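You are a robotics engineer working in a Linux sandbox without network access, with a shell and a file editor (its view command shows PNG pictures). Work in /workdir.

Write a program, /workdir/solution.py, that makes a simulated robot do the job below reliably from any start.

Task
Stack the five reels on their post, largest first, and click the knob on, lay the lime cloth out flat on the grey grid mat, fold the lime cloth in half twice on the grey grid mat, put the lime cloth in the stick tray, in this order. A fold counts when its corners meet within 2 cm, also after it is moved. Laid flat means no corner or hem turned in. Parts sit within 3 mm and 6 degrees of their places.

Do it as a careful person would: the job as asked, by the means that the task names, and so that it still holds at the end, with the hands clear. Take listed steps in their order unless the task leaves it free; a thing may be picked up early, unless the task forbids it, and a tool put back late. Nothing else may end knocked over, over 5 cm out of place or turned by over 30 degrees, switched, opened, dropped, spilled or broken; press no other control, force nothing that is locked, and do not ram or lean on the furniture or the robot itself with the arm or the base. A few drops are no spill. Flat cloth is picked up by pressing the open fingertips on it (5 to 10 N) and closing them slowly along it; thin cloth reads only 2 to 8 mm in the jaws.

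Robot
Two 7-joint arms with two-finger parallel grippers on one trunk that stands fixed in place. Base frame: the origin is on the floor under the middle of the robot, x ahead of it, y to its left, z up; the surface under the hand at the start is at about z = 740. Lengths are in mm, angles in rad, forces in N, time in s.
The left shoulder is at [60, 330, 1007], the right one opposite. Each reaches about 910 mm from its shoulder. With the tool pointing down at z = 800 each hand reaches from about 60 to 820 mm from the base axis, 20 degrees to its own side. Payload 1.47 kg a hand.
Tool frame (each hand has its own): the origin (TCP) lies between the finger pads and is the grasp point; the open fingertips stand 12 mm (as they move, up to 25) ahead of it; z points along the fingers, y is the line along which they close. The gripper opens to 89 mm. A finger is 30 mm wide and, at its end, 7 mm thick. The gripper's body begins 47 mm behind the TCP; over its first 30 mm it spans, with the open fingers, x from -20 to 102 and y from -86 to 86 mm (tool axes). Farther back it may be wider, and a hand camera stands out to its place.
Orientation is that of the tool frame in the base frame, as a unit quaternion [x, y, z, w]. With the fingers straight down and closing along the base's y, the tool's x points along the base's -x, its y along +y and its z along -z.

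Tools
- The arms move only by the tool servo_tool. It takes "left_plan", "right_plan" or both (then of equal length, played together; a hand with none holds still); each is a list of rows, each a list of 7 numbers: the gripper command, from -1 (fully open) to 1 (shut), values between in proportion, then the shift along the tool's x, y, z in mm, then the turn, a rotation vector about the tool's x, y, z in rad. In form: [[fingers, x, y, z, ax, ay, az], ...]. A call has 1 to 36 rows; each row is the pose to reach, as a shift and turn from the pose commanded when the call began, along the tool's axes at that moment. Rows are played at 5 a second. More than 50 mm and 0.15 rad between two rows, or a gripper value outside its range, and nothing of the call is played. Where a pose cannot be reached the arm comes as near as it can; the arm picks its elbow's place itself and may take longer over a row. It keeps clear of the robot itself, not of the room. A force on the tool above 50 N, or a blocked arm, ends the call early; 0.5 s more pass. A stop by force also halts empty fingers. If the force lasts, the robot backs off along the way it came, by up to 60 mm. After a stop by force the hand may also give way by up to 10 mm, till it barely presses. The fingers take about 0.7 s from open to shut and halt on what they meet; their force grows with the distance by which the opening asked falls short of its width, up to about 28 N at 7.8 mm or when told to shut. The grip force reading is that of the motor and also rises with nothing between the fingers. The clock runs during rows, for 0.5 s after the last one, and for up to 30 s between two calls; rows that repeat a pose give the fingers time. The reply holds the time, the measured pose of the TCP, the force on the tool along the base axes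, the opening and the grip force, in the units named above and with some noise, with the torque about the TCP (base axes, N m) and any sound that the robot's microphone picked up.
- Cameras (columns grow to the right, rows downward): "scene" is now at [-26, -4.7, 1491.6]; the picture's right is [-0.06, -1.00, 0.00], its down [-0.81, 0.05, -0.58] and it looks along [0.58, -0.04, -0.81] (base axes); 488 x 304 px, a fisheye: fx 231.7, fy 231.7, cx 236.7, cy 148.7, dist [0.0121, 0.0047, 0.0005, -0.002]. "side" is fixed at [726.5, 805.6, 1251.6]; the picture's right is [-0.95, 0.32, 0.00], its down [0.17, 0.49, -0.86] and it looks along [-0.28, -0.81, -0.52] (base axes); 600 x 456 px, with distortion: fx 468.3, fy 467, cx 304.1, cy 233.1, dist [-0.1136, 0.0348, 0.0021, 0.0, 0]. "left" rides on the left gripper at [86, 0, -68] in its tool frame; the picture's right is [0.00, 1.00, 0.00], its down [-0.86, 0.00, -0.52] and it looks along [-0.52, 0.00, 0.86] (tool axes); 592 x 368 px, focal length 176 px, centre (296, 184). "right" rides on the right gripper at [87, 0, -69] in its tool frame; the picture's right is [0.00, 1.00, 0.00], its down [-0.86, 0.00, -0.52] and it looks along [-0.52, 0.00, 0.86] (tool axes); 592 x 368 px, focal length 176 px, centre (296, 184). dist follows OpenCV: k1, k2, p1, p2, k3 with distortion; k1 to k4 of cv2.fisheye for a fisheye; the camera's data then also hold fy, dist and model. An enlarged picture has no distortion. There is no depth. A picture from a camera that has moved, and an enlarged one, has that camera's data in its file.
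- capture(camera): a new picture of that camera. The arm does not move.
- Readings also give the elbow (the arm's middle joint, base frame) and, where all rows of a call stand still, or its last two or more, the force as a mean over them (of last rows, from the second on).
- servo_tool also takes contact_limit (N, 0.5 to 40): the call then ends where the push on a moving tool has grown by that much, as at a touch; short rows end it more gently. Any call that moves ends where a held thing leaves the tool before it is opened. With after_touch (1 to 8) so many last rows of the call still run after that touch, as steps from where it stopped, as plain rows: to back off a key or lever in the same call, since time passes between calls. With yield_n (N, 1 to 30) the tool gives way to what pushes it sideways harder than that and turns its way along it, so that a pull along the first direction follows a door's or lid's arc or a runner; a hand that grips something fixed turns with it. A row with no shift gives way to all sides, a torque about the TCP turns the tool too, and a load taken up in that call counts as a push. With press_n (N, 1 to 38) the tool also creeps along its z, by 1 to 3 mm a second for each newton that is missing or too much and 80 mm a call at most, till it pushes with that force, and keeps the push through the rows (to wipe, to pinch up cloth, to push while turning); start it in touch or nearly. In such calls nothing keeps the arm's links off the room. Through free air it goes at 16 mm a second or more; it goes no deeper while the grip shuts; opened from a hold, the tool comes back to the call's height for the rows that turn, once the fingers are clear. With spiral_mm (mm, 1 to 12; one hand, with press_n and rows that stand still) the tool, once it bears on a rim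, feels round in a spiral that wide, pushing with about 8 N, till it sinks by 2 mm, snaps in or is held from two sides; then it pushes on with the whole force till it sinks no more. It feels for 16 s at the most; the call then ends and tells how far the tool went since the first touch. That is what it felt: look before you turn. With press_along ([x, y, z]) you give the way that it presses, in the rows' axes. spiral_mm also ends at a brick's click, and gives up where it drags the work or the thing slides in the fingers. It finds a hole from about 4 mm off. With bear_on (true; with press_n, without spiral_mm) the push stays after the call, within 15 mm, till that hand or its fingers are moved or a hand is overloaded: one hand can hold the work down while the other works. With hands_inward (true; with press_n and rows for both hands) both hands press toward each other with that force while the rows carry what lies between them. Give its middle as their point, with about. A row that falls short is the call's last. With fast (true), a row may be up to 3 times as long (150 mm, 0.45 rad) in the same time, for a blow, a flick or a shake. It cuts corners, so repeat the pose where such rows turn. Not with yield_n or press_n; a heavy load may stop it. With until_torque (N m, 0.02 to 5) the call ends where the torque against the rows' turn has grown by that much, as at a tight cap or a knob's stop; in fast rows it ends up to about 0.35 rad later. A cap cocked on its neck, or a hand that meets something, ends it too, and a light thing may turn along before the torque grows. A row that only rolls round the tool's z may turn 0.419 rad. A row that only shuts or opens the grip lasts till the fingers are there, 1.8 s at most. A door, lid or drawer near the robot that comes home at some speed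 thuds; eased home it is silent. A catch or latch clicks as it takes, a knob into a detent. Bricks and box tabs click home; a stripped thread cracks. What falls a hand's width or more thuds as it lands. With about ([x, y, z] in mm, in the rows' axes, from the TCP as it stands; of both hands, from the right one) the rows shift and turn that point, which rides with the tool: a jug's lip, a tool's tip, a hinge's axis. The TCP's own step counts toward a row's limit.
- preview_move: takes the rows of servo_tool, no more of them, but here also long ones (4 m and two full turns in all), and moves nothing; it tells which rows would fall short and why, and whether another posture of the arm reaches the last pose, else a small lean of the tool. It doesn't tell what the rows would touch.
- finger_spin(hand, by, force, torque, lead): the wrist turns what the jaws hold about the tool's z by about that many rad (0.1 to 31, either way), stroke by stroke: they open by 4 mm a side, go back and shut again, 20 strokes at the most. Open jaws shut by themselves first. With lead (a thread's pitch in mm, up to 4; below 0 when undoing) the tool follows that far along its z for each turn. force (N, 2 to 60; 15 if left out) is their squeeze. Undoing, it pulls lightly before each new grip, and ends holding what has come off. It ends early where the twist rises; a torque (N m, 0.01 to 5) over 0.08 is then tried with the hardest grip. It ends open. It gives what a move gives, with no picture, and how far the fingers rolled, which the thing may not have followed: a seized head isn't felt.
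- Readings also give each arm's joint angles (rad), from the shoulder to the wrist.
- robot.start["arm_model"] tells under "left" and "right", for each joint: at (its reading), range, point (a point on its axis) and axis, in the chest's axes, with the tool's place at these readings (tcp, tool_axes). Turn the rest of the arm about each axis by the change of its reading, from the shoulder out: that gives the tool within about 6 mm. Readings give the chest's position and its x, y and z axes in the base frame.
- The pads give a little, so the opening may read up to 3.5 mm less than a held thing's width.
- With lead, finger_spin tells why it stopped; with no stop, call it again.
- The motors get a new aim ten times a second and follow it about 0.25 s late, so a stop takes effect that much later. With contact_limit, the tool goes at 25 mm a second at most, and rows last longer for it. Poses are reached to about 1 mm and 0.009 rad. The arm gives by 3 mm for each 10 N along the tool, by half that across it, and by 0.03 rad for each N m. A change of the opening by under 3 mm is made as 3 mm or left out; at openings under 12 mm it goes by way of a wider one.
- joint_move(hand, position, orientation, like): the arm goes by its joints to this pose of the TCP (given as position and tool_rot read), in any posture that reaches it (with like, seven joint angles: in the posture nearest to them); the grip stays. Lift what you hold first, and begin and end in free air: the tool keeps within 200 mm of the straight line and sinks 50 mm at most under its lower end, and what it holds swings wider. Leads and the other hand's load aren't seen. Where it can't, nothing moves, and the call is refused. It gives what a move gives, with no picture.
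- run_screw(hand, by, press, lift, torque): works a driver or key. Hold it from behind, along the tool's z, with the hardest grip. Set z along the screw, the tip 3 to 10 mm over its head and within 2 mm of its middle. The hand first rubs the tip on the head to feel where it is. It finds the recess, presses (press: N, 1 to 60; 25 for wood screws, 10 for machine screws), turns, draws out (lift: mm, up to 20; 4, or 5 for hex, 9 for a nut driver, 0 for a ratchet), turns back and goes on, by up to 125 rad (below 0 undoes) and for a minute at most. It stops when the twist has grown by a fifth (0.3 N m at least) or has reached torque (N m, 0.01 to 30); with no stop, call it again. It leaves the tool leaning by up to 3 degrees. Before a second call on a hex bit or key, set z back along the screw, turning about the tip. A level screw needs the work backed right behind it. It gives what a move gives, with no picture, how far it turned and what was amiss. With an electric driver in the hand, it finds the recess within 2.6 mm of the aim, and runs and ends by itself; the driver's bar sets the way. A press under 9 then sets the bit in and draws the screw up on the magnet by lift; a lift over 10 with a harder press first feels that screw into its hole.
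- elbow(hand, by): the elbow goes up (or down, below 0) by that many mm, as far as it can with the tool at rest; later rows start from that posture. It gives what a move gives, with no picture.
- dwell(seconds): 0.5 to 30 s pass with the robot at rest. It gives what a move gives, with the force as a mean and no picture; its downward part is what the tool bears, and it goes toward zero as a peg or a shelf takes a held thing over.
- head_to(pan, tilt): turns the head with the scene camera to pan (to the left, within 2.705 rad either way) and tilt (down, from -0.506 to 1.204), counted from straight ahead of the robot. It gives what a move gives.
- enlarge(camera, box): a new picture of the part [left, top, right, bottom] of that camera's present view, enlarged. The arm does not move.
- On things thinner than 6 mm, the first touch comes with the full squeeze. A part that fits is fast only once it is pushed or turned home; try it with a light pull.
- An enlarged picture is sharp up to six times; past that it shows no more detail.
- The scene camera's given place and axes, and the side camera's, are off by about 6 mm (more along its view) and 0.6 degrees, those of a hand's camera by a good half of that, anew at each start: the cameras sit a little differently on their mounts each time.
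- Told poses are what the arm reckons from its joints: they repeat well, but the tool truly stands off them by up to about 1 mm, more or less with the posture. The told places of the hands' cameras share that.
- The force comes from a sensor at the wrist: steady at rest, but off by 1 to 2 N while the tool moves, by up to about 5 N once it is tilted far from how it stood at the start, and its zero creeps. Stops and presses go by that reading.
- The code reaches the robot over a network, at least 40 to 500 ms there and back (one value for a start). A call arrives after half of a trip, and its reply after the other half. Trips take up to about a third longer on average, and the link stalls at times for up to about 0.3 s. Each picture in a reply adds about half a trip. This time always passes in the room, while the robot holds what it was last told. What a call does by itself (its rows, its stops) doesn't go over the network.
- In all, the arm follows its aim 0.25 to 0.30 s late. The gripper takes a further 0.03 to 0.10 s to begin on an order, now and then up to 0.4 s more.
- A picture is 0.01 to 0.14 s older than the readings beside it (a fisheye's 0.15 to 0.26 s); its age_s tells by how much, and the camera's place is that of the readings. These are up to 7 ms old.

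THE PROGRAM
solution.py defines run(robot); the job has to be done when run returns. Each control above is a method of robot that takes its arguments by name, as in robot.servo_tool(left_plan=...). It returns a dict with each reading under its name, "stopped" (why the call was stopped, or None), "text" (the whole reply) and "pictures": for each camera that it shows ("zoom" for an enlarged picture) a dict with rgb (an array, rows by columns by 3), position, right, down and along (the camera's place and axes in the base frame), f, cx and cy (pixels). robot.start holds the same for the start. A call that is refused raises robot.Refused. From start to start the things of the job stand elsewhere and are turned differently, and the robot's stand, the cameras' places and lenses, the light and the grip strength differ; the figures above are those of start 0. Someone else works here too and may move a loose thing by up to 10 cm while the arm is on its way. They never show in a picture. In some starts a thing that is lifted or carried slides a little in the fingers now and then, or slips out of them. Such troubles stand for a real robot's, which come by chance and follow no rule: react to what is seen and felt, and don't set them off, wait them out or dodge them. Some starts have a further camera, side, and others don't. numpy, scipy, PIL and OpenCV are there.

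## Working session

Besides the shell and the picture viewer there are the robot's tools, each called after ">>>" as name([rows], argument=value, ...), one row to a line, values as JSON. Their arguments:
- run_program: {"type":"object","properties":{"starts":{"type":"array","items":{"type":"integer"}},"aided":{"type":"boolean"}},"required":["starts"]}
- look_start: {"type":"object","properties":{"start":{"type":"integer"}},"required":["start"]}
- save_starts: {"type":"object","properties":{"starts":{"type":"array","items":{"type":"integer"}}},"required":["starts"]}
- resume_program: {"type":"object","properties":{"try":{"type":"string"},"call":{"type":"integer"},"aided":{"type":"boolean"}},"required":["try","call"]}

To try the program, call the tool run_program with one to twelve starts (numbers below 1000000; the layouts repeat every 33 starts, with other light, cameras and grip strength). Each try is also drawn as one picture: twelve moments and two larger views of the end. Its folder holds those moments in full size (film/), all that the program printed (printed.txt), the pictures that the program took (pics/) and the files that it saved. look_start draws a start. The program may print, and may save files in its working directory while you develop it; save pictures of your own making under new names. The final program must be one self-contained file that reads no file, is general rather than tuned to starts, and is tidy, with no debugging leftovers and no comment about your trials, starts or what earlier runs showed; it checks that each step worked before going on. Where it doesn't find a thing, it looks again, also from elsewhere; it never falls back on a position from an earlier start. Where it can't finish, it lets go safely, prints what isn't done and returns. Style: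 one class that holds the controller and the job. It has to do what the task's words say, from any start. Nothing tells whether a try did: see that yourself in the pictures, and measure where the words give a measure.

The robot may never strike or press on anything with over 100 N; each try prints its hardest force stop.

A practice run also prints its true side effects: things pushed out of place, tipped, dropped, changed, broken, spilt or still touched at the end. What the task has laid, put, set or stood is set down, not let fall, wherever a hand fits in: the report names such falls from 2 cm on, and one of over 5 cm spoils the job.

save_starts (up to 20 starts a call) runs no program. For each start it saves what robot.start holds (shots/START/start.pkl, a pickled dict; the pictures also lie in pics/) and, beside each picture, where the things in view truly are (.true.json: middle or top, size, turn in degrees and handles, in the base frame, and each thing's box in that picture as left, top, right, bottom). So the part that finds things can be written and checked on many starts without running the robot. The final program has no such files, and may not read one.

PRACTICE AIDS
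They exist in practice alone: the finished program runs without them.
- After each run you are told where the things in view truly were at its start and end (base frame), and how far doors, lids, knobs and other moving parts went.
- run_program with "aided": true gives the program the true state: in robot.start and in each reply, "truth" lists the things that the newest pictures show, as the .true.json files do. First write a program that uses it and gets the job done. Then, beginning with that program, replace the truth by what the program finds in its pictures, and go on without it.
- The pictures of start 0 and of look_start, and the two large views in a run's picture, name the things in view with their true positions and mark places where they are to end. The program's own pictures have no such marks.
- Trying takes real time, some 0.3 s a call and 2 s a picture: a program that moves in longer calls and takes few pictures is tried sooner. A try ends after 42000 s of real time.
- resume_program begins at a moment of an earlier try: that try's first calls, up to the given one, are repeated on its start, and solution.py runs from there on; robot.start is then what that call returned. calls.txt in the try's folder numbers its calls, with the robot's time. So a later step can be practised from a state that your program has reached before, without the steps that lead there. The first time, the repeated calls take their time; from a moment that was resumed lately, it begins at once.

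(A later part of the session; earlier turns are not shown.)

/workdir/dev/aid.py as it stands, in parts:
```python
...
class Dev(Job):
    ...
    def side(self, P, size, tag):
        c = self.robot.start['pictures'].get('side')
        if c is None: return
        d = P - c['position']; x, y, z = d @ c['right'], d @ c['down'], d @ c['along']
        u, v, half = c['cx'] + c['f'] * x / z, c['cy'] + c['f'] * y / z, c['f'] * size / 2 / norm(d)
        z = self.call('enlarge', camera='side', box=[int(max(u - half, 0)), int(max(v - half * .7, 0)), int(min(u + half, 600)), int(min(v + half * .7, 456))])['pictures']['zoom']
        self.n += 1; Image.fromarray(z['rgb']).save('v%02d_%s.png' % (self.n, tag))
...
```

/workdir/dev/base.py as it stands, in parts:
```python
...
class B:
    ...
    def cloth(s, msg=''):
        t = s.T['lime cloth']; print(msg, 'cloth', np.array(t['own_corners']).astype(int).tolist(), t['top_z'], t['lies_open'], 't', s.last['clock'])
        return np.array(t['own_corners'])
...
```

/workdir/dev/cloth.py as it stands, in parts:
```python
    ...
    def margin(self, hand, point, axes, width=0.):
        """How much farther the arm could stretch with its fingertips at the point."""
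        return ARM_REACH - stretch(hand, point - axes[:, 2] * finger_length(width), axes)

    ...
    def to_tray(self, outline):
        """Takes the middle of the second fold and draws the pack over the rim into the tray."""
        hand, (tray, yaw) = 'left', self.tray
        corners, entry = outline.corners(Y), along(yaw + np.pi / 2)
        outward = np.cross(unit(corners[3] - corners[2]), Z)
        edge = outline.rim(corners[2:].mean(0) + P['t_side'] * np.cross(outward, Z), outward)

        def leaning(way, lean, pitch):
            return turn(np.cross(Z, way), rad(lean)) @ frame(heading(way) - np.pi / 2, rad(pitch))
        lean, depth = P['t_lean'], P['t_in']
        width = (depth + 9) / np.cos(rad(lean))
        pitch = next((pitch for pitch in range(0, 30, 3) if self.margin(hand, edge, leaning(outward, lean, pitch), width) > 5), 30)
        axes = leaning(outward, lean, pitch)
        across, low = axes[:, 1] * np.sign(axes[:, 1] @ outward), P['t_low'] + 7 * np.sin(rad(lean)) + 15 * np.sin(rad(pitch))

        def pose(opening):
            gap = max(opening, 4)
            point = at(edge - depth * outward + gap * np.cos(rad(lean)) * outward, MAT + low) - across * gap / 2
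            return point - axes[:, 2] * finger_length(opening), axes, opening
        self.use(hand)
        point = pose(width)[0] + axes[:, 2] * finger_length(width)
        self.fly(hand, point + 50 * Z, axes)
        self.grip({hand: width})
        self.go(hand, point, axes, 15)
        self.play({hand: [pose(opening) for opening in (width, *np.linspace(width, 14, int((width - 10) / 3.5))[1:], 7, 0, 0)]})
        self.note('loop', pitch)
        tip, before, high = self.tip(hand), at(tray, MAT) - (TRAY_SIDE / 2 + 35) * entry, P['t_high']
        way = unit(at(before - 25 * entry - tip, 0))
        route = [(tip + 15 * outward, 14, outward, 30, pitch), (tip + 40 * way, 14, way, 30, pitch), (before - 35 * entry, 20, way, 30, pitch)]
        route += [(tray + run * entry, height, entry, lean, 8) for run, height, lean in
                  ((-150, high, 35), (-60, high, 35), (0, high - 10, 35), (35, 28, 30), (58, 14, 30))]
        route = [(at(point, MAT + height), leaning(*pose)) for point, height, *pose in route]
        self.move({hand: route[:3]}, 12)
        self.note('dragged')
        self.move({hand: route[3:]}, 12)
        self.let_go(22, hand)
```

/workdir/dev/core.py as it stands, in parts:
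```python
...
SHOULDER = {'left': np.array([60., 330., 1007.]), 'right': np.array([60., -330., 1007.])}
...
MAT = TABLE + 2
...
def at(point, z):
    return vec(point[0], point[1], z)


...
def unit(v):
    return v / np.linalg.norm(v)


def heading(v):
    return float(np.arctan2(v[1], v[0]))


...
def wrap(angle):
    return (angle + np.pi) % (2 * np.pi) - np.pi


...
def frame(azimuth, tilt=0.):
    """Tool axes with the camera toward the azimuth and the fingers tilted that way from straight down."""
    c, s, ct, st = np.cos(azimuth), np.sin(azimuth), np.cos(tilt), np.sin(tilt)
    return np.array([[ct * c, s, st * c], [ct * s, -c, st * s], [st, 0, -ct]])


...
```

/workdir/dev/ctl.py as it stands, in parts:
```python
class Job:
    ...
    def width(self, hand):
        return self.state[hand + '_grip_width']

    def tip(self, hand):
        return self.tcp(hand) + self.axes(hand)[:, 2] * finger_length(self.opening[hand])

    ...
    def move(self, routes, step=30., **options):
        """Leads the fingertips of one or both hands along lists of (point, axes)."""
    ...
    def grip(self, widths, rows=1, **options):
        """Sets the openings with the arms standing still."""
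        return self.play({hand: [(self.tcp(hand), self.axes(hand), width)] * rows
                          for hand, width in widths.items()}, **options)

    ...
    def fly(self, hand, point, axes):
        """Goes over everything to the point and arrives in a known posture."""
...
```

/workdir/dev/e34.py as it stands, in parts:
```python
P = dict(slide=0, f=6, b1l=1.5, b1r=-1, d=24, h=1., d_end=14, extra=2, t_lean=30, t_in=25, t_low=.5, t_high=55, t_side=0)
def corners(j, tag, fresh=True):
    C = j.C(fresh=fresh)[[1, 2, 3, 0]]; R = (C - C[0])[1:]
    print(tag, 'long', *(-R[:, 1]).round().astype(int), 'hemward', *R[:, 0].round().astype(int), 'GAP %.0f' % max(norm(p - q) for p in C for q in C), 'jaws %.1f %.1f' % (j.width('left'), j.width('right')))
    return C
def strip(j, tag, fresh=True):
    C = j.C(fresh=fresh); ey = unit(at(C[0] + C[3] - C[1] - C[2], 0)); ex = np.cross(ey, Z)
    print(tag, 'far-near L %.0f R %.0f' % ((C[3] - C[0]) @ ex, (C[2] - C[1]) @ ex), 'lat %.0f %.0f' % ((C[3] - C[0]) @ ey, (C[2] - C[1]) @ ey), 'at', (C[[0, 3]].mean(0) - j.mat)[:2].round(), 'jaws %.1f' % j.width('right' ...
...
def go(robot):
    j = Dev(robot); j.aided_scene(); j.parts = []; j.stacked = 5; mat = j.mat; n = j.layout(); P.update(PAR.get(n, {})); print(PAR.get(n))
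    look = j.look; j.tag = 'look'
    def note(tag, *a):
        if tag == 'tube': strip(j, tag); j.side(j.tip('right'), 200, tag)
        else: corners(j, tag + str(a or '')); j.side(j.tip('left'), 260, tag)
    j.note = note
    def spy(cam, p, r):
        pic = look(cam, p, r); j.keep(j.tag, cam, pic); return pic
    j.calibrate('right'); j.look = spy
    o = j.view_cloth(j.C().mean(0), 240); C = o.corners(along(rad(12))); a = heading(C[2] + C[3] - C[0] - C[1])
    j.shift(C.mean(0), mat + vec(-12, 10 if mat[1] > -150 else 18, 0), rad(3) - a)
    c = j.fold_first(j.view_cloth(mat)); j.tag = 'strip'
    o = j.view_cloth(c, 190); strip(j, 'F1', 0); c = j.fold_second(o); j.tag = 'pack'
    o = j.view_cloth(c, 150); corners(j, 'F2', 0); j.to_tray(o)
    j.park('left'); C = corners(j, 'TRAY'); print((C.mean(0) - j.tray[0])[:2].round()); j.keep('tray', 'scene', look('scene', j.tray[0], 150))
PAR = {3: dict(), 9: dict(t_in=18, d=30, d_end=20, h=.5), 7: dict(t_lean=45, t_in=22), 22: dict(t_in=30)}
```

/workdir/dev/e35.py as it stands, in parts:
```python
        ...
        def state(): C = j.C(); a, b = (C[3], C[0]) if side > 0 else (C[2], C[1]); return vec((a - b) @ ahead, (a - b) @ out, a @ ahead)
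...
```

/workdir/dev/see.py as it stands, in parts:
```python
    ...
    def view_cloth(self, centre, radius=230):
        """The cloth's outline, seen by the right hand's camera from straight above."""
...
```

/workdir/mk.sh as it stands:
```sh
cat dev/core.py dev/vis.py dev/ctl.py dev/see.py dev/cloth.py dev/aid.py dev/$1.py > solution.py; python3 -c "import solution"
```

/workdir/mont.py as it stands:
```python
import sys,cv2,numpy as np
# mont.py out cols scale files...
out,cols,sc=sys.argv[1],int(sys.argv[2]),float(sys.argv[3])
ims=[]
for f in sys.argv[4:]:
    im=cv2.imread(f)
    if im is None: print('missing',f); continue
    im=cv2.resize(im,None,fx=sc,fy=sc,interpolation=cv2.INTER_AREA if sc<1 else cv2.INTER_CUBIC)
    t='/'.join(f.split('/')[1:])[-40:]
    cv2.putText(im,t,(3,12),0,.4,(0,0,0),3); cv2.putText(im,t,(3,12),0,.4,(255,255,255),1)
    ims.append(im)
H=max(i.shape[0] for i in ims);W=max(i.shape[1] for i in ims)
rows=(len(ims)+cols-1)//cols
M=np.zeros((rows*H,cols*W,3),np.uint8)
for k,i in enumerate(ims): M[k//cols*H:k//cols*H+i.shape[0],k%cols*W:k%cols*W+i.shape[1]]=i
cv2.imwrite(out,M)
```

```bash
cd /workdir && python - <<'E'
import re
s=open('dev/cloth.py').read()
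old=s[s.index("        route = [(tip + 15 * outward, 14"):s.index("        self.move({hand: route[:3]}, 12)")]
new='''        stops = [(tip + 15 * outward, 14, outward, 30), (tip + 40 * way, 14, way, 30), (before - 35 * entry, 20, way, 30)]
        stops += [(tray + run * entry, height, entry, lean) for run, height, lean in
                  ((-150, high, 35), (-60, high, 35), (0, high - 10, 35), (35, 28, 30), (58, 14, 30))]
        route = [(at(point, MAT + height), leaning(way, lean, least_pitch(at(point, MAT + height), way, lean, 0)))
                 for point, height, way, lean in stops]
'''
s=s.replace(old,new)
s=s.replace('''        lean, depth = P['t_lean'], P['t_in']
''','''
        def least_pitch(point, way, lean, width):
            return next((pitch for pitch in range(0, 36, 3) if self.margin(hand, point, leaning(way, lean, pitch), width) > 5), 36)
        lean, depth = P['t_lean'], P['t_in']
''')
s=s.replace('''        pitch = next((pitch for pitch in range(0, 30, 3) if self.margin(hand, edge, leaning(outward, lean, pitch), width) > 5), 30)
''','''        pitch = least_pitch(edge, outward, lean, width)
''')
s+='''
    def stroke(self, hand, point, way, length, force):
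        axes = frame(heading(np.cross(Z, way)) + np.pi)
        if abs(wrap(heading(axes[:, 0]) - heading(point - SHOULDER[hand]))) > np.pi / 2:
            axes = frame(heading(np.cross(Z, way)))
        self.fly(hand, at(point, MAT + 45), axes)
        self.grip({hand: 0})
        self.go(hand, at(point, MAT + 9), axes)
        self.grip({hand: 0}, 6, press_n=force)
        z = self.tip(hand)[2] - MAT
        self.go(hand, self.tip(hand) + length * way, axes, 4, press_n=force)
        print('stroke z %.1f %.1f' % (z, self.tip(hand)[2] - MAT), self.state[hand + '_ft_force'])
        self.go(hand, self.tip(hand) + 45 * Z, axes)
'''
open('dev/cloth.py','w').write(s)
e=open('dev/e34.py').read()
e=e.replace("d=24, h=1., d_end=14, extra=2, t_lean=30, t_in=25","d=17, h=1., d_end=5, extra=2, stroke=None, t_lean=45, t_in=22")
e=e.replace("corners(j, 'F2', 0); j.to_tray(o)","""corners(j, 'F2', 0)
    if P['stroke']:
        u, v, du, dv, f = P['stroke']; c0 = o.corners(X)[0]
        j.stroke('right', c0 - u * Y + v * X, unit(-du * Y + dv * X), np.hypot(du, dv), f); o = j.view_cloth(c, 150); corners(j, 'stroked', 0)
    j.to_tray(o)""")
e=e.replace("if tag == 'tube': strip(j, tag); j.side(j.tip('right'), 200, tag)\n        else: corners(j, tag + str(a or '')); j.side(j.tip('left'), 260, tag)","if tag == 'tube': print('tube %.1f' % j.width('right'))\n        if tag == 'loop': print('loop %.1f' % j.width('left'), a)")
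e=e[:e.index('PAR = ')]+"PAR = {3: dict(), 9: dict(t_side=-25), 7: dict(t_side=25), 22: dict(), 0: dict(stroke=(40, 40, -7, -9, 1.5)), 17: dict(stroke=(110, 40, 0, -12, 1.5)), 26: dict(stroke=(115, 115, -7, -9, 1.5)), 31: dict(stroke=(70, 70, -7, -9, 3))}\n"
open('dev/e36.py','w').write(e)
E
sh mk.sh e36
```

```text
(no output)
```

>>> run_program(starts=[3,9,7,22,0,17,26,31], aided=true)

```text
start 3: the program ran to its end; ended at 159 s after 83 calls; force stops 0; side effects: none; picture: runs/052_start3/film.png
truly, at the start (base frame, mm): ribbon post middle [318.0, 161.0, 794.0], turned -91.0 degrees; purple satin reel middle [535.0, -385.0, 748.0], turned 10.0 degrees; orange satin reel middle [374.0, -50.0, 748.0], turned -8.0 degrees; red satin reel middle [377.0, -178.0, 748.0], turned 31.0 degrees; teal satin reel middle [489.0, 247.0, 748.0], turned -4.0 degrees; pink satin reel middle [544.0, -313.0, 748.0], turned 133.0 degrees; post knob middle [877.0, -278.0, 750.0], turned -115.0 degrees; lime cloth middle [628.0, -20.0, 742.0], its own corners [[460.0, 125.0, 743.0], [483.0, -177.0, 743.0], [786.0, -159.0, 743.0], [763.0, 142.0, 745.0]], 100% lying open; grey grid mat top [635.0, -55.0, 742.0], turned 90.0 degrees; stick tray top [666.0, 278.0, 744.0], turned -92.0 degrees; stick tray middle [666.0, 278.0, 752.0], turned -92.0 degrees
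truly, at the end (base frame, mm): ribbon post middle [318.0, 161.0, 794.0], turned -91.0 degrees; purple satin reel middle [535.0, -385.0, 748.0], turned 10.0 degrees; orange satin reel middle [374.0, -50.0, 748.0], turned -8.0 degrees; red satin reel middle [377.0, -178.0, 748.0], turned 31.0 degrees; teal satin reel middle [489.0, 247.0, 748.0], turned -4.0 degrees; pink satin reel middle [544.0, -313.0, 748.0], turned 133.0 degrees; post knob middle [877.0, -278.0, 750.0], turned -115.0 degrees; lime cloth middle [665.0, 278.0, 748.0], its own corners [[732.0, 195.0, 748.0], [738.0, 206.0, 745.0], [738.0, 204.0, 746.0], [723.0, 204.0, 747.0]], 27% lying open; grey grid mat top [635.0, -55.0, 742.0], turned 90.0 degrees; stick tray top [666.0, 278.0, 744.0], turned -92.0 degrees; brown shipping carton right bottom flap middle [412.0, 785.0, 745.0], turned to -0.0 degrees (shut 90.0, open 0.0); red tape gun middle [466.0, 594.0, 769.0], turned 10.0 degrees; brown shipping carton back bottom flap middle [408.0, 820.0, 752.0], turned to 0.0 degrees (shut 90.0, open 0.0)
truly, parts that move: brown shipping carton right bottom flap turns from 90 (shut) to 0 (open) degrees: -0 at the start, -0 to -0 on the way, -0 at the end; brown shipping carton back bottom flap turns from 90 (shut) to 0 (open) degrees: 0 at the start, 0 to 0 on the way, 0 at the end; brown shipping carton right top flap turns from 90 (shut) to 0 (open) degrees: -0 at the start, -0 to -0 on the way, -0 at the end
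{}
F1 far-near L -4 R 1 lat -4 -3 at [-33. 162.] jaws 18.0
tube 2.0
F2 long 4 6 22 hemward 0 -13 -5 GAP 23 jaws 18.0 18.0
loop 2.8 (0,)
TRAY long 2 2 11 hemward 0 -15 -6 GAP 15 jaws 21.6 18.0
[ 67. -76.]

start 9: the program ran to its end; ended at 174 s after 83 calls; force stops 0; side effects: none; picture: runs/052_start9/film.png
truly, at the start (base frame, mm): ribbon post middle [397.0, 255.0, 794.0], turned -34.0 degrees; purple satin reel middle [553.0, -371.0, 748.0], turned 69.0 degrees; orange satin reel middle [419.0, 4.0, 748.0], turned 179.0 degrees; red satin reel middle [310.0, -262.0, 748.0], turned -68.0 degrees; teal satin reel middle [595.0, 181.0, 748.0], turned -41.0 degrees; pink satin reel middle [894.0, -367.0, 748.0], turned 137.0 degrees; post knob middle [711.0, -328.0, 750.0], turned -4.0 degrees; lime cloth middle [724.0, -100.0, 742.0], its own corners [[547.0, 34.0, 743.0], [590.0, -266.0, 743.0], [891.0, -228.0, 741.0], [848.0, 71.0, 745.0]], 100% lying open; grey grid mat top [685.0, -105.0, 742.0], turned 90.0 degrees; stick tray top [765.0, 238.0, 744.0], turned -95.0 degrees; stick tray middle [765.0, 238.0, 752.0], turned -95.0 degrees; yellow painting t-shirt middle [640.0, -719.0, 765.0], its own corners (two of the hem, then the upper outer ends) [[630.0, -742.0, 741.0], [624.0, -719.0, 793.0], [590.0, -803.0, 741.0], [600.0, -623.0, 741.0]], the middle of its top edge [767.0, -780.0, 747.0], 21% lying open; red tape gun middle [516.0, 544.0, 769.0], turned 10.0 degrees; shipping label middle [752.0, 525.0, 815.0], turned -90.0 degrees
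truly, at the end (base frame, mm): ribbon post middle [397.0, 255.0, 794.0], turned -34.0 degrees; purple satin reel middle [553.0, -371.0, 748.0], turned 69.0 degrees; orange satin reel middle [419.0, 4.0, 748.0], turned 179.0 degrees; red satin reel middle [310.0, -262.0, 748.0], turned -68.0 degrees; teal satin reel middle [595.0, 181.0, 748.0], turned -41.0 degrees; pink satin reel middle [894.0, -367.0, 748.0], turned 137.0 degrees; post knob middle [711.0, -328.0, 750.0], turned -4.0 degrees; lime cloth middle [786.0, 233.0, 748.0], its own corners [[855.0, 151.0, 748.0], [855.0, 159.0, 745.0], [854.0, 156.0, 746.0], [841.0, 158.0, 747.0]], 26% lying open; grey grid mat top [685.0, -105.0, 742.0], turned 90.0 degrees; stick tray top [765.0, 238.0, 744.0], turned -95.0 degrees; brown shipping carton right bottom flap middle [462.0, 735.0, 745.0], turned to -0.0 degrees (shut 90.0, open 0.0); brown shipping carton back bottom flap middle [458.0, 770.0, 752.0], turned to 0.0 degrees (shut 90.0, open 0.0)
truly, parts that move: brown shipping carton right bottom flap turns from 90 (shut) to 0 (open) degrees: -0 at the start, -0 to -0 on the way, -0 at the end; brown shipping carton back bottom flap turns from 90 (shut) to 0 (open) degrees: 0 at the start, 0 to 0 on the way, 0 at the end; brown shipping carton right top flap turns from 90 (shut) to 0 (open) degrees: -0 at the start, -0 to -0 on the way, -0 at the end
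{'t_side': -25}
F1 far-near L -3 R -0 lat -7 -4 at [-33. 162.] jaws 17.8
tube 2.1
F2 long 4 6 26 hemward 0 -12 -4 GAP 26 jaws 17.8 17.8
loop 3.5 (0,)
TRAY long 3 1 8 hemward -1 -14 0 GAP 16 jaws 21.7 17.8
[ 86. -82.]

start 7: the program ran to its end; ended at 167 s after 83 calls; force stops 0; side effects: none; picture: runs/052_start7/film.png
truly, at the start (base frame, mm): ribbon post middle [380.0, 125.0, 794.0], turned 61.0 degrees; purple satin reel middle [544.0, -413.0, 748.0], turned -10.0 degrees; orange satin reel middle [396.0, 324.0, 748.0], turned 148.0 degrees; red satin reel middle [418.0, -192.0, 748.0], turned -58.0 degrees; teal satin reel middle [319.0, 295.0, 748.0], turned 52.0 degrees; pink satin reel middle [690.0, -275.0, 748.0], turned 98.0 degrees; post knob middle [479.0, -295.0, 750.0], turned -162.0 degrees; lime cloth middle [647.0, -50.0, 742.0], its own corners [[486.0, 103.0, 743.0], [495.0, -199.0, 743.0], [798.0, -197.0, 743.0], [790.0, 105.0, 745.0]], 100% lying open; grey grid mat top [635.0, -55.0, 742.0], turned 90.0 degrees; stick tray top [597.0, 295.0, 744.0], turned 93.0 degrees; stick tray middle [597.0, 295.0, 752.0], turned 93.0 degrees
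truly, at the end (base frame, mm): ribbon post middle [380.0, 125.0, 794.0], turned 61.0 degrees; purple satin reel middle [544.0, -413.0, 748.0], turned -10.0 degrees; orange satin reel middle [396.0, 324.0, 748.0], turned 148.0 degrees; red satin reel middle [418.0, -192.0, 748.0], turned -58.0 degrees; teal satin reel middle [319.0, 295.0, 748.0], turned 52.0 degrees; pink satin reel middle [690.0, -275.0, 748.0], turned 98.0 degrees; post knob middle [479.0, -295.0, 750.0], turned -162.0 degrees; lime cloth middle [572.0, 292.0, 748.0], its own corners [[656.0, 223.0, 747.0], [649.0, 229.0, 745.0], [650.0, 225.0, 746.0], [640.0, 223.0, 747.0]], 27% lying open; grey grid mat top [635.0, -55.0, 742.0], turned 90.0 degrees; stick tray top [597.0, 295.0, 744.0], turned 93.0 degrees; brown shipping carton right bottom flap middle [412.0, 785.0, 745.0], turned to -0.0 degrees (shut 90.0, open 0.0); red tape gun middle [466.0, 594.0, 769.0], turned 10.0 degrees; brown shipping carton back bottom flap middle [408.0, 820.0, 752.0], turned to 0.0 degrees (shut 90.0, open 0.0)
truly, parts that move: brown shipping carton right bottom flap turns from 90 (shut) to 0 (open) degrees: -0 at the start, -0 to -0 on the way, -0 at the end; brown shipping carton back bottom flap turns from 90 (shut) to 0 (open) degrees: 0 at the start, 0 to 0 on the way, 0 at the end; brown shipping carton right top flap turns from 90 (shut) to 0 (open) degrees: -0 at the start, -0 to -0 on the way, -0 at the end; brown shipping carton back top flap turns from 90 (shut) to 0 (open) degrees: 0 at the start, 0 to 0 on the way, 0 at the end
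{'t_side': 25}
F1 far-near L -4 R 1 lat -5 -3 at [ -2. 166.] jaws 18.1
tube 1.9
F2 long 4 5 21 hemward 1 -10 -1 GAP 21 jaws 18.1 18.1
loop 3.0 (0,)
TRAY long 4 6 6 hemward 1 -9 7 GAP 16 jaws 21.5 18.1
[ 52. -70.]

start 22: the program ran to its end; ended at 167 s after 83 calls; force stops 0; side effects: none; picture: runs/052_start22/film.png
truly, at the start (base frame, mm): ribbon post middle [395.0, -245.0, 794.0], turned 93.0 degrees; purple satin reel middle [550.0, -499.0, 748.0], turned -56.0 degrees; orange satin reel middle [385.0, -111.0, 748.0], turned -160.0 degrees; red satin reel middle [405.0, -333.0, 748.0], turned -122.0 degrees; teal satin reel middle [381.0, 47.0, 748.0], turned -11.0 degrees; pink satin reel middle [481.0, -330.0, 748.0], turned -99.0 degrees; post knob middle [720.0, -520.0, 750.0], turned 20.0 degrees; lime cloth middle [691.0, -236.0, 742.0], its own corners [[540.0, -74.0, 743.0], [530.0, -376.0, 743.0], [833.0, -392.0, 743.0], [843.0, -90.0, 745.0]], 100% lying open; grey grid mat top [685.0, -255.0, 742.0], turned 90.0 degrees; stick tray top [773.0, 78.0, 744.0], turned -95.0 degrees; stick tray middle [773.0, 78.0, 752.0], turned -95.0 degrees
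truly, at the end (base frame, mm): ribbon post middle [395.0, -245.0, 794.0], turned 93.0 degrees; purple satin reel middle [550.0, -499.0, 748.0], turned -56.0 degrees; orange satin reel middle [385.0, -111.0, 748.0], turned -160.0 degrees; red satin reel middle [405.0, -333.0, 748.0], turned -122.0 degrees; teal satin reel middle [381.0, 47.0, 748.0], turned -11.0 degrees; pink satin reel middle [480.0, -329.0, 748.0], turned -97.0 degrees; post knob middle [720.0, -520.0, 750.0], turned 20.0 degrees; lime cloth middle [770.0, 76.0, 748.0], its own corners [[836.0, -9.0, 748.0], [841.0, 3.0, 745.0], [841.0, 0.0, 746.0], [826.0, 1.0, 746.0]], 27% lying open; grey grid mat top [685.0, -255.0, 742.0], turned 90.0 degrees; stick tray top [773.0, 78.0, 744.0], turned -95.0 degrees; brown shipping carton back bottom flap middle [458.0, 620.0, 752.0], turned to 0.0 degrees (shut 90.0, open 0.0); brown shipping carton right bottom flap middle [462.0, 585.0, 745.0], turned to -0.0 degrees (shut 90.0, open 0.0); brown shipping carton front bottom flap middle [458.0, 790.0, 742.0], turned to 0.0 degrees (shut 90.0, open 0.0)
truly, parts that move: brown shipping carton back bottom flap turns from 90 (shut) to 0 (open) degrees: 0 at the start, 0 to 0 on the way, 0 at the end; brown shipping carton right bottom flap turns from 90 (shut) to 0 (open) degrees: -0 at the start, -0 to -0 on the way, -0 at the end; brown shipping carton front bottom flap turns from 90 (shut) to 0 (open) degrees: 0 at the start, 0 to 0 on the way, 0 at the end; brown shipping carton left bottom flap turns from 90 (shut) to 0 (open) degrees: 0 at the start, 0 to 0 on the way, 0 at the end; brown shipping carton right top flap turns from 90 (shut) to 0 (open) degrees: -0 at the start, -0 to -0 on the way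, -0 at the end
{}
  SHORT servo_tool left hand out of reach, approached as far as the arm can: row 2 (row 2: the arm is stretched; short 
  SHORT servo_tool left hand out of reach, approached as far as the arm can: row 1 (row 1: the arm is stretched; short 
  SHORT servo_tool left hand out of reach, approached as far as the arm can: row 2 (row 2: the arm is stretched; short 
F1 far-near L -2 R 0 lat -7 -1 at [-11. 170.] jaws 18.0
tube 2.1
F2 long 3 3 19 hemward -1 -13 -6 GAP 20 jaws 18.0 18.0
loop 2.4 (0,)
TRAY long 3 2 12 hemward 0 -15 -5 GAP 15 jaws 22.5 18.0
[ 63. -79.]

start 0: the program ran to its end; ended at 199 s after 95 calls; force stops 0; side effects: none; picture: runs/052_start0/film.png
truly, at the start (base frame, mm): ribbon post middle [324.0, 98.0, 794.0], turned 93.0 degrees; purple satin reel middle [602.0, -403.0, 748.0], turned -164.0 degrees; orange satin reel middle [531.0, 229.0, 748.0], turned 4.0 degrees; red satin reel middle [585.0, -292.0, 748.0], turned 173.0 degrees; teal satin reel middle [460.0, 216.0, 748.0], turned -11.0 degrees; pink satin reel middle [362.0, -7.0, 748.0], turned -25.0 degrees; post knob middle [659.0, -323.0, 750.0], turned 85.0 degrees; lime cloth middle [669.0, -48.0, 742.0], its own corners [[505.0, 102.0, 743.0], [520.0, -200.0, 743.0], [823.0, -191.0, 743.0], [808.0, 111.0, 745.0]], 100% lying open; grey grid mat top [635.0, -55.0, 742.0], turned 90.0 degrees; stick tray top [735.0, 290.0, 744.0], turned -85.0 degrees; stick tray middle [735.0, 290.0, 752.0], turned -85.0 degrees
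truly, at the end (base frame, mm): ribbon post middle [324.0, 98.0, 794.0], turned 93.0 degrees; purple satin reel middle [602.0, -403.0, 748.0], turned -164.0 degrees; orange satin reel middle [531.0, 229.0, 748.0], turned 4.0 degrees; red satin reel middle [585.0, -292.0, 748.0], turned 173.0 degrees; teal satin reel middle [460.0, 216.0, 748.0], turned -11.0 degrees; pink satin reel middle [362.0, -7.0, 748.0], turned -25.0 degrees; post knob middle [659.0, -323.0, 750.0], turned 85.0 degrees; lime cloth middle [730.0, 286.0, 748.0], its own corners [[815.0, 217.0, 748.0], [809.0, 225.0, 745.0], [809.0, 222.0, 746.0], [801.0, 222.0, 747.0]], 26% lying open; grey grid mat top [635.0, -55.0, 742.0], turned 90.0 degrees; stick tray top [735.0, 290.0, 744.0], turned -85.0 degrees; brown shipping carton right bottom flap middle [412.0, 785.0, 745.0], turned to -0.0 degrees (shut 90.0, open 0.0); red tape gun middle [466.0, 594.0, 769.0], turned 10.0 degrees; brown shipping carton back bottom flap middle [408.0, 820.0, 752.0], turned to 0.0 degrees (shut 90.0, open 0.0)
truly, parts that move: brown shipping carton right bottom flap turns from 90 (shut) to 0 (open) degrees: -0 at the start, -0 to -0 on the way, -0 at the end; brown shipping carton back bottom flap turns from 90 (shut) to 0 (open) degrees: 0 at the start, 0 to 0 on the way, 0 at the end; brown shipping carton right top flap turns from 90 (shut) to 0 (open) degrees: -0 at the start, -0 to -0 on the way, -0 at the end
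{'stroke': (40, 40, -7, -9, 1.5)}
F1 far-near L -3 R -0 lat -6 -2 at [-32. 161.] jaws 17.8
tube 2.1
F2 long 3 -3 19 hemward 0 -7 0 GAP 23 jaws 17.8 17.8
stroke z 5.4 4.3 [0.9, -0.4, 0.7]
stroked long 4 -2 16 hemward 0 -7 0 GAP 19 jaws 17.8 0.0
loop 2.4 (0,)
TRAY long 3 3 8 hemward 0 -8 6 GAP 15 jaws 22.0 0.0
[ 74. -68.]

start 17: the program ran to its end; ended at 196 s after 96 calls; force stops 0; side effects: none; picture: runs/052_start17/film.png
truly, at the start (base frame, mm): ribbon post middle [361.0, -120.0, 794.0], turned 106.0 degrees; purple satin reel middle [393.0, -262.0, 748.0], turned -172.0 degrees; orange satin reel middle [491.0, 93.0, 748.0], turned 95.0 degrees; red satin reel middle [664.0, -471.0, 748.0], turned -99.0 degrees; teal satin reel middle [390.0, 224.0, 748.0], turned 98.0 degrees; pink satin reel middle [461.0, -257.0, 748.0], turned 70.0 degrees; post knob middle [433.0, -359.0, 750.0], turned 24.0 degrees; lime cloth middle [677.0, -177.0, 742.0], its own corners [[498.0, -45.0, 743.0], [545.0, -344.0, 743.0], [846.0, -303.0, 743.0], [799.0, -5.0, 745.0]], 100% lying open; grey grid mat top [685.0, -205.0, 742.0], turned 90.0 degrees; stick tray top [739.0, 141.0, 744.0], turned -85.0 degrees; stick tray middle [739.0, 141.0, 752.0], turned -85.0 degrees; red tape gun middle [516.0, 444.0, 769.0], turned 10.0 degrees
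truly, at the end (base frame, mm): ribbon post middle [361.0, -120.0, 794.0], turned 106.0 degrees; purple satin reel middle [393.0, -262.0, 748.0], turned -172.0 degrees; orange satin reel middle [491.0, 93.0, 748.0], turned 95.0 degrees; red satin reel middle [664.0, -471.0, 748.0], turned -99.0 degrees; teal satin reel middle [390.0, 224.0, 748.0], turned 98.0 degrees; pink satin reel middle [461.0, -257.0, 748.0], turned 70.0 degrees; post knob middle [433.0, -359.0, 750.0], turned 24.0 degrees; lime cloth middle [734.0, 141.0, 748.0], its own corners [[813.0, 69.0, 748.0], [817.0, 80.0, 745.0], [817.0, 78.0, 746.0], [799.0, 76.0, 747.0]], 27% lying open; grey grid mat top [685.0, -205.0, 742.0], turned 90.0 degrees; stick tray top [739.0, 141.0, 744.0], turned -85.0 degrees; brown shipping carton back bottom flap middle [458.0, 670.0, 752.0], turned to 0.0 degrees (shut 90.0, open 0.0); brown shipping carton right bottom flap middle [462.0, 635.0, 745.0], turned to -0.0 degrees (shut 90.0, open 0.0)
truly, parts that move: brown shipping carton back bottom flap turns from 90 (shut) to 0 (open) degrees: 0 at the start, 0 to 0 on the way, 0 at the end; brown shipping carton right bottom flap turns from 90 (shut) to 0 (open) degrees: -0 at the start, -0 to -0 on the way, -0 at the end; brown shipping carton right top flap turns from 90 (shut) to 0 (open) degrees: -0 at the start, -0 to -0 on the way, -0 at the end; brown shipping carton right wall turns from 90 (shut) to 0 (open) degrees: 2 at the start, 2 to 2 on the way, 2 at the end
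{'stroke': (110, 40, 0, -12, 1.5)}
F1 far-near L -3 R -0 lat -6 -3 at [-34. 172.] jaws 18.0
tube 2.0
F2 long 4 12 25 hemward -1 -14 -4 GAP 25 jaws 18.5 18.0
stroke z 7.2 5.5 [-0.4, 0.5, 0.3]
stroked long 4 12 25 hemward -1 -14 -4 GAP 25 jaws 18.5 0.0
loop 2.4 (0,)
TRAY long 2 4 11 hemward 0 -18 -4 GAP 19 jaws 21.6 0.0
[ 72. -65.]

start 26: the program ran to its end; ended at 190 s after 95 calls; force stops 0; side effects: none; picture: runs/052_start26/film.png
truly, at the start (base frame, mm): ribbon post middle [398.0, -158.0, 794.0], turned 105.0 degrees; purple satin reel middle [882.0, -304.0, 748.0], turned 32.0 degrees; orange satin reel middle [383.0, 9.0, 748.0], turned -22.0 degrees; red satin reel middle [321.0, -265.0, 748.0], turned 156.0 degrees; teal satin reel middle [494.0, 87.0, 748.0], turned -157.0 degrees; pink satin reel middle [550.0, -495.0, 748.0], turned 30.0 degrees; post knob middle [729.0, -546.0, 750.0], turned 110.0 degrees; lime cloth middle [655.0, -234.0, 742.0], its own corners [[454.0, -142.0, 743.0], [560.0, -425.0, 741.0], [846.0, -324.0, 741.0], [740.0, -41.0, 745.0]], 100% lying open; grey grid mat top [635.0, -205.0, 742.0], turned 90.0 degrees; stick tray top [676.0, 125.0, 744.0], turned -92.0 degrees; stick tray middle [676.0, 125.0, 752.0], turned -92.0 degrees; shipping label middle [702.0, 425.0, 815.0], turned -90.0 degrees; red tape gun middle [466.0, 444.0, 769.0], turned 10.0 degrees; label feeder middle [728.0, 425.0, 777.0], turned -90.0 degrees
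truly, at the end (base frame, mm): ribbon post middle [398.0, -158.0, 794.0], turned 105.0 degrees; purple satin reel middle [882.0, -304.0, 748.0], turned 32.0 degrees; orange satin reel middle [383.0, 9.0, 748.0], turned -22.0 degrees; red satin reel middle [321.0, -265.0, 748.0], turned 156.0 degrees; teal satin reel middle [494.0, 87.0, 748.0], turned -157.0 degrees; pink satin reel middle [550.0, -495.0, 748.0], turned 30.0 degrees; post knob middle [729.0, -546.0, 750.0], turned 110.0 degrees; lime cloth middle [675.0, 124.0, 748.0], its own corners [[743.0, 43.0, 748.0], [749.0, 52.0, 745.0], [749.0, 49.0, 746.0], [731.0, 49.0, 746.0]], 27% lying open; grey grid mat top [635.0, -205.0, 742.0], turned 90.0 degrees; stick tray top [676.0, 125.0, 744.0], turned -92.0 degrees; brown shipping carton back bottom flap middle [408.0, 670.0, 752.0], turned to 0.0 degrees (shut 90.0, open 0.0); brown shipping carton back wall middle [502.0, 670.0, 752.0], turned to 178.0 degrees (shut 90.0, open 0.0)
truly, parts that move: brown shipping carton back bottom flap turns from 90 (shut) to 0 (open) degrees: 0 at the start, 0 to 0 on the way, 0 at the end; brown shipping carton back wall turns from 90 (shut) to 0 (open) degrees: 178 at the start, 178 to 178 on the way, 178 at the end; brown shipping carton left bottom flap turns from 90 (shut) to 0 (open) degrees: 0 at the start, 0 to 0 on the way, 0 at the end; brown shipping carton front bottom flap turns from 90 (shut) to 0 (open) degrees: 0 at the start, 0 to 0 on the way, 0 at the end; brown shipping carton right top flap turns from 90 (shut) to 0 (open) degrees: -0 at the start, -0 to -0 on the way, -0 at the end
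{'stroke': (115, 115, -7, -9, 1.5)}
F1 far-near L -2 R -0 lat -5 -3 at [ -4. 170.] jaws 17.9
tube 1.9
F2 long 3 5 23 hemward 0 -13 -5 GAP 24 jaws 17.9 17.9
stroke z 5.9 3.8 [0.3, 0.3, 0.2]
stroked long 3 5 21 hemward 0 -13 -7 GAP 22 jaws 17.9 0.0
loop 3.2 (0,)
TRAY long 3 3 9 hemward 0 -18 -6 GAP 18 jaws 22.4 0.0
[ 67. -77.]

start 31: the program ran to its end; ended at 198 s after 95 calls; force stops 0; side effects: none; picture: runs/052_start31/film.png
truly, at the start (base frame, mm): ribbon post middle [545.0, 182.0, 794.0], turned 145.0 degrees; purple satin reel middle [739.0, -493.0, 748.0], turned 63.0 degrees; orange satin reel middle [403.0, 109.0, 748.0], turned -113.0 degrees; red satin reel middle [575.0, -569.0, 748.0], turned -120.0 degrees; teal satin reel middle [537.0, 75.0, 748.0], turned -162.0 degrees; pink satin reel middle [432.0, -204.0, 748.0], turned -16.0 degrees; post knob middle [442.0, -432.0, 750.0], turned 39.0 degrees; lime cloth middle [716.0, -242.0, 742.0], its own corners [[541.0, -105.0, 743.0], [579.0, -405.0, 741.0], [881.0, -373.0, 743.0], [843.0, -73.0, 745.0]], 100% lying open; grey grid mat top [685.0, -205.0, 742.0], turned 90.0 degrees; stick tray top [775.0, 133.0, 744.0], turned -86.0 degrees; red tape gun middle [516.0, 444.0, 769.0], turned 10.0 degrees
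truly, at the end (base frame, mm): ribbon post middle [545.0, 182.0, 794.0], turned 145.0 degrees; purple satin reel middle [739.0, -493.0, 748.0], turned 63.0 degrees; orange satin reel middle [403.0, 109.0, 748.0], turned -113.0 degrees; red satin reel middle [575.0, -569.0, 748.0], turned -120.0 degrees; teal satin reel middle [537.0, 75.0, 748.0], turned -162.0 degrees; pink satin reel middle [432.0, -204.0, 748.0], turned -16.0 degrees; post knob middle [442.0, -432.0, 750.0], turned 39.0 degrees; lime cloth middle [772.0, 128.0, 748.0], its own corners [[846.0, 51.0, 748.0], [851.0, 61.0, 745.0], [851.0, 57.0, 745.0], [836.0, 64.0, 747.0]], 27% lying open; grey grid mat top [685.0, -205.0, 742.0], turned 90.0 degrees; stick tray top [775.0, 133.0, 744.0], turned -86.0 degrees; brown shipping carton back bottom flap middle [458.0, 670.0, 752.0], turned to 0.0 degrees (shut 90.0, open 0.0); brown shipping carton right bottom flap middle [462.0, 635.0, 745.0], turned to -0.0 degrees (shut 90.0, open 0.0)
truly, parts that move: brown shipping carton back bottom flap turns from 90 (shut) to 0 (open) degrees: 0 at the start, 0 to 0 on the way, 0 at the end; brown shipping carton right bottom flap turns from 90 (shut) to 0 (open) degrees: -0 at the start, -0 to -0 on the way, -0 at the end; brown shipping carton right top flap turns from 90 (shut) to 0 (open) degrees: -0 at the start, -0 to -0 on the way, -0 at the end
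{'stroke': (70, 70, -7, -9, 3)}
  SHORT servo_tool left hand out of reach, approached as far as the arm can: row 2 (row 2: the arm is stretched; short 
F1 far-near L -2 R -1 lat -7 -4 at [-28. 108.] jaws 17.9
tube 1.9
F2 long 4 2 17 hemward -1 -14 -5 GAP 18 jaws 17.9 17.9
stroke z 2.7 2.6 [0.5, -0.3, 3.0]
stroked long 4 1 17 hemward -1 -13 -5 GAP 18 jaws 17.9 0.0
loop 2.4 (0,)
TRAY long 4 -3 10 hemward 0 -15 -5 GAP 17 jaws 21.6 0.0
[ 71. -75.]
```

```bash
cd /workdir && ls runs/052_start3 runs/052_start9 && python mont.py pics/m.png 3 1 runs/052_start3/v*pack.png runs/052_start9/v*pack.png runs/052_start22/v*pack.png runs/052_start3/v*tray.png runs/052_start9/v*tray.png runs/052_start3/v*strip.png
```

```text
runs/052_start3:
calls.txt
film
film.png
pics
printed.txt
shots.pkl
solution.py
v01_look.png
v02_look.png
v03_strip.png
v04_pack.png
v05_tray.png

runs/052_start9:
calls.txt
film
film.png
pics
printed.txt
shots.pkl
solution.py
v01_look.png
v02_look.png
v03_strip.png
v04_pack.png
v05_tray.png
```

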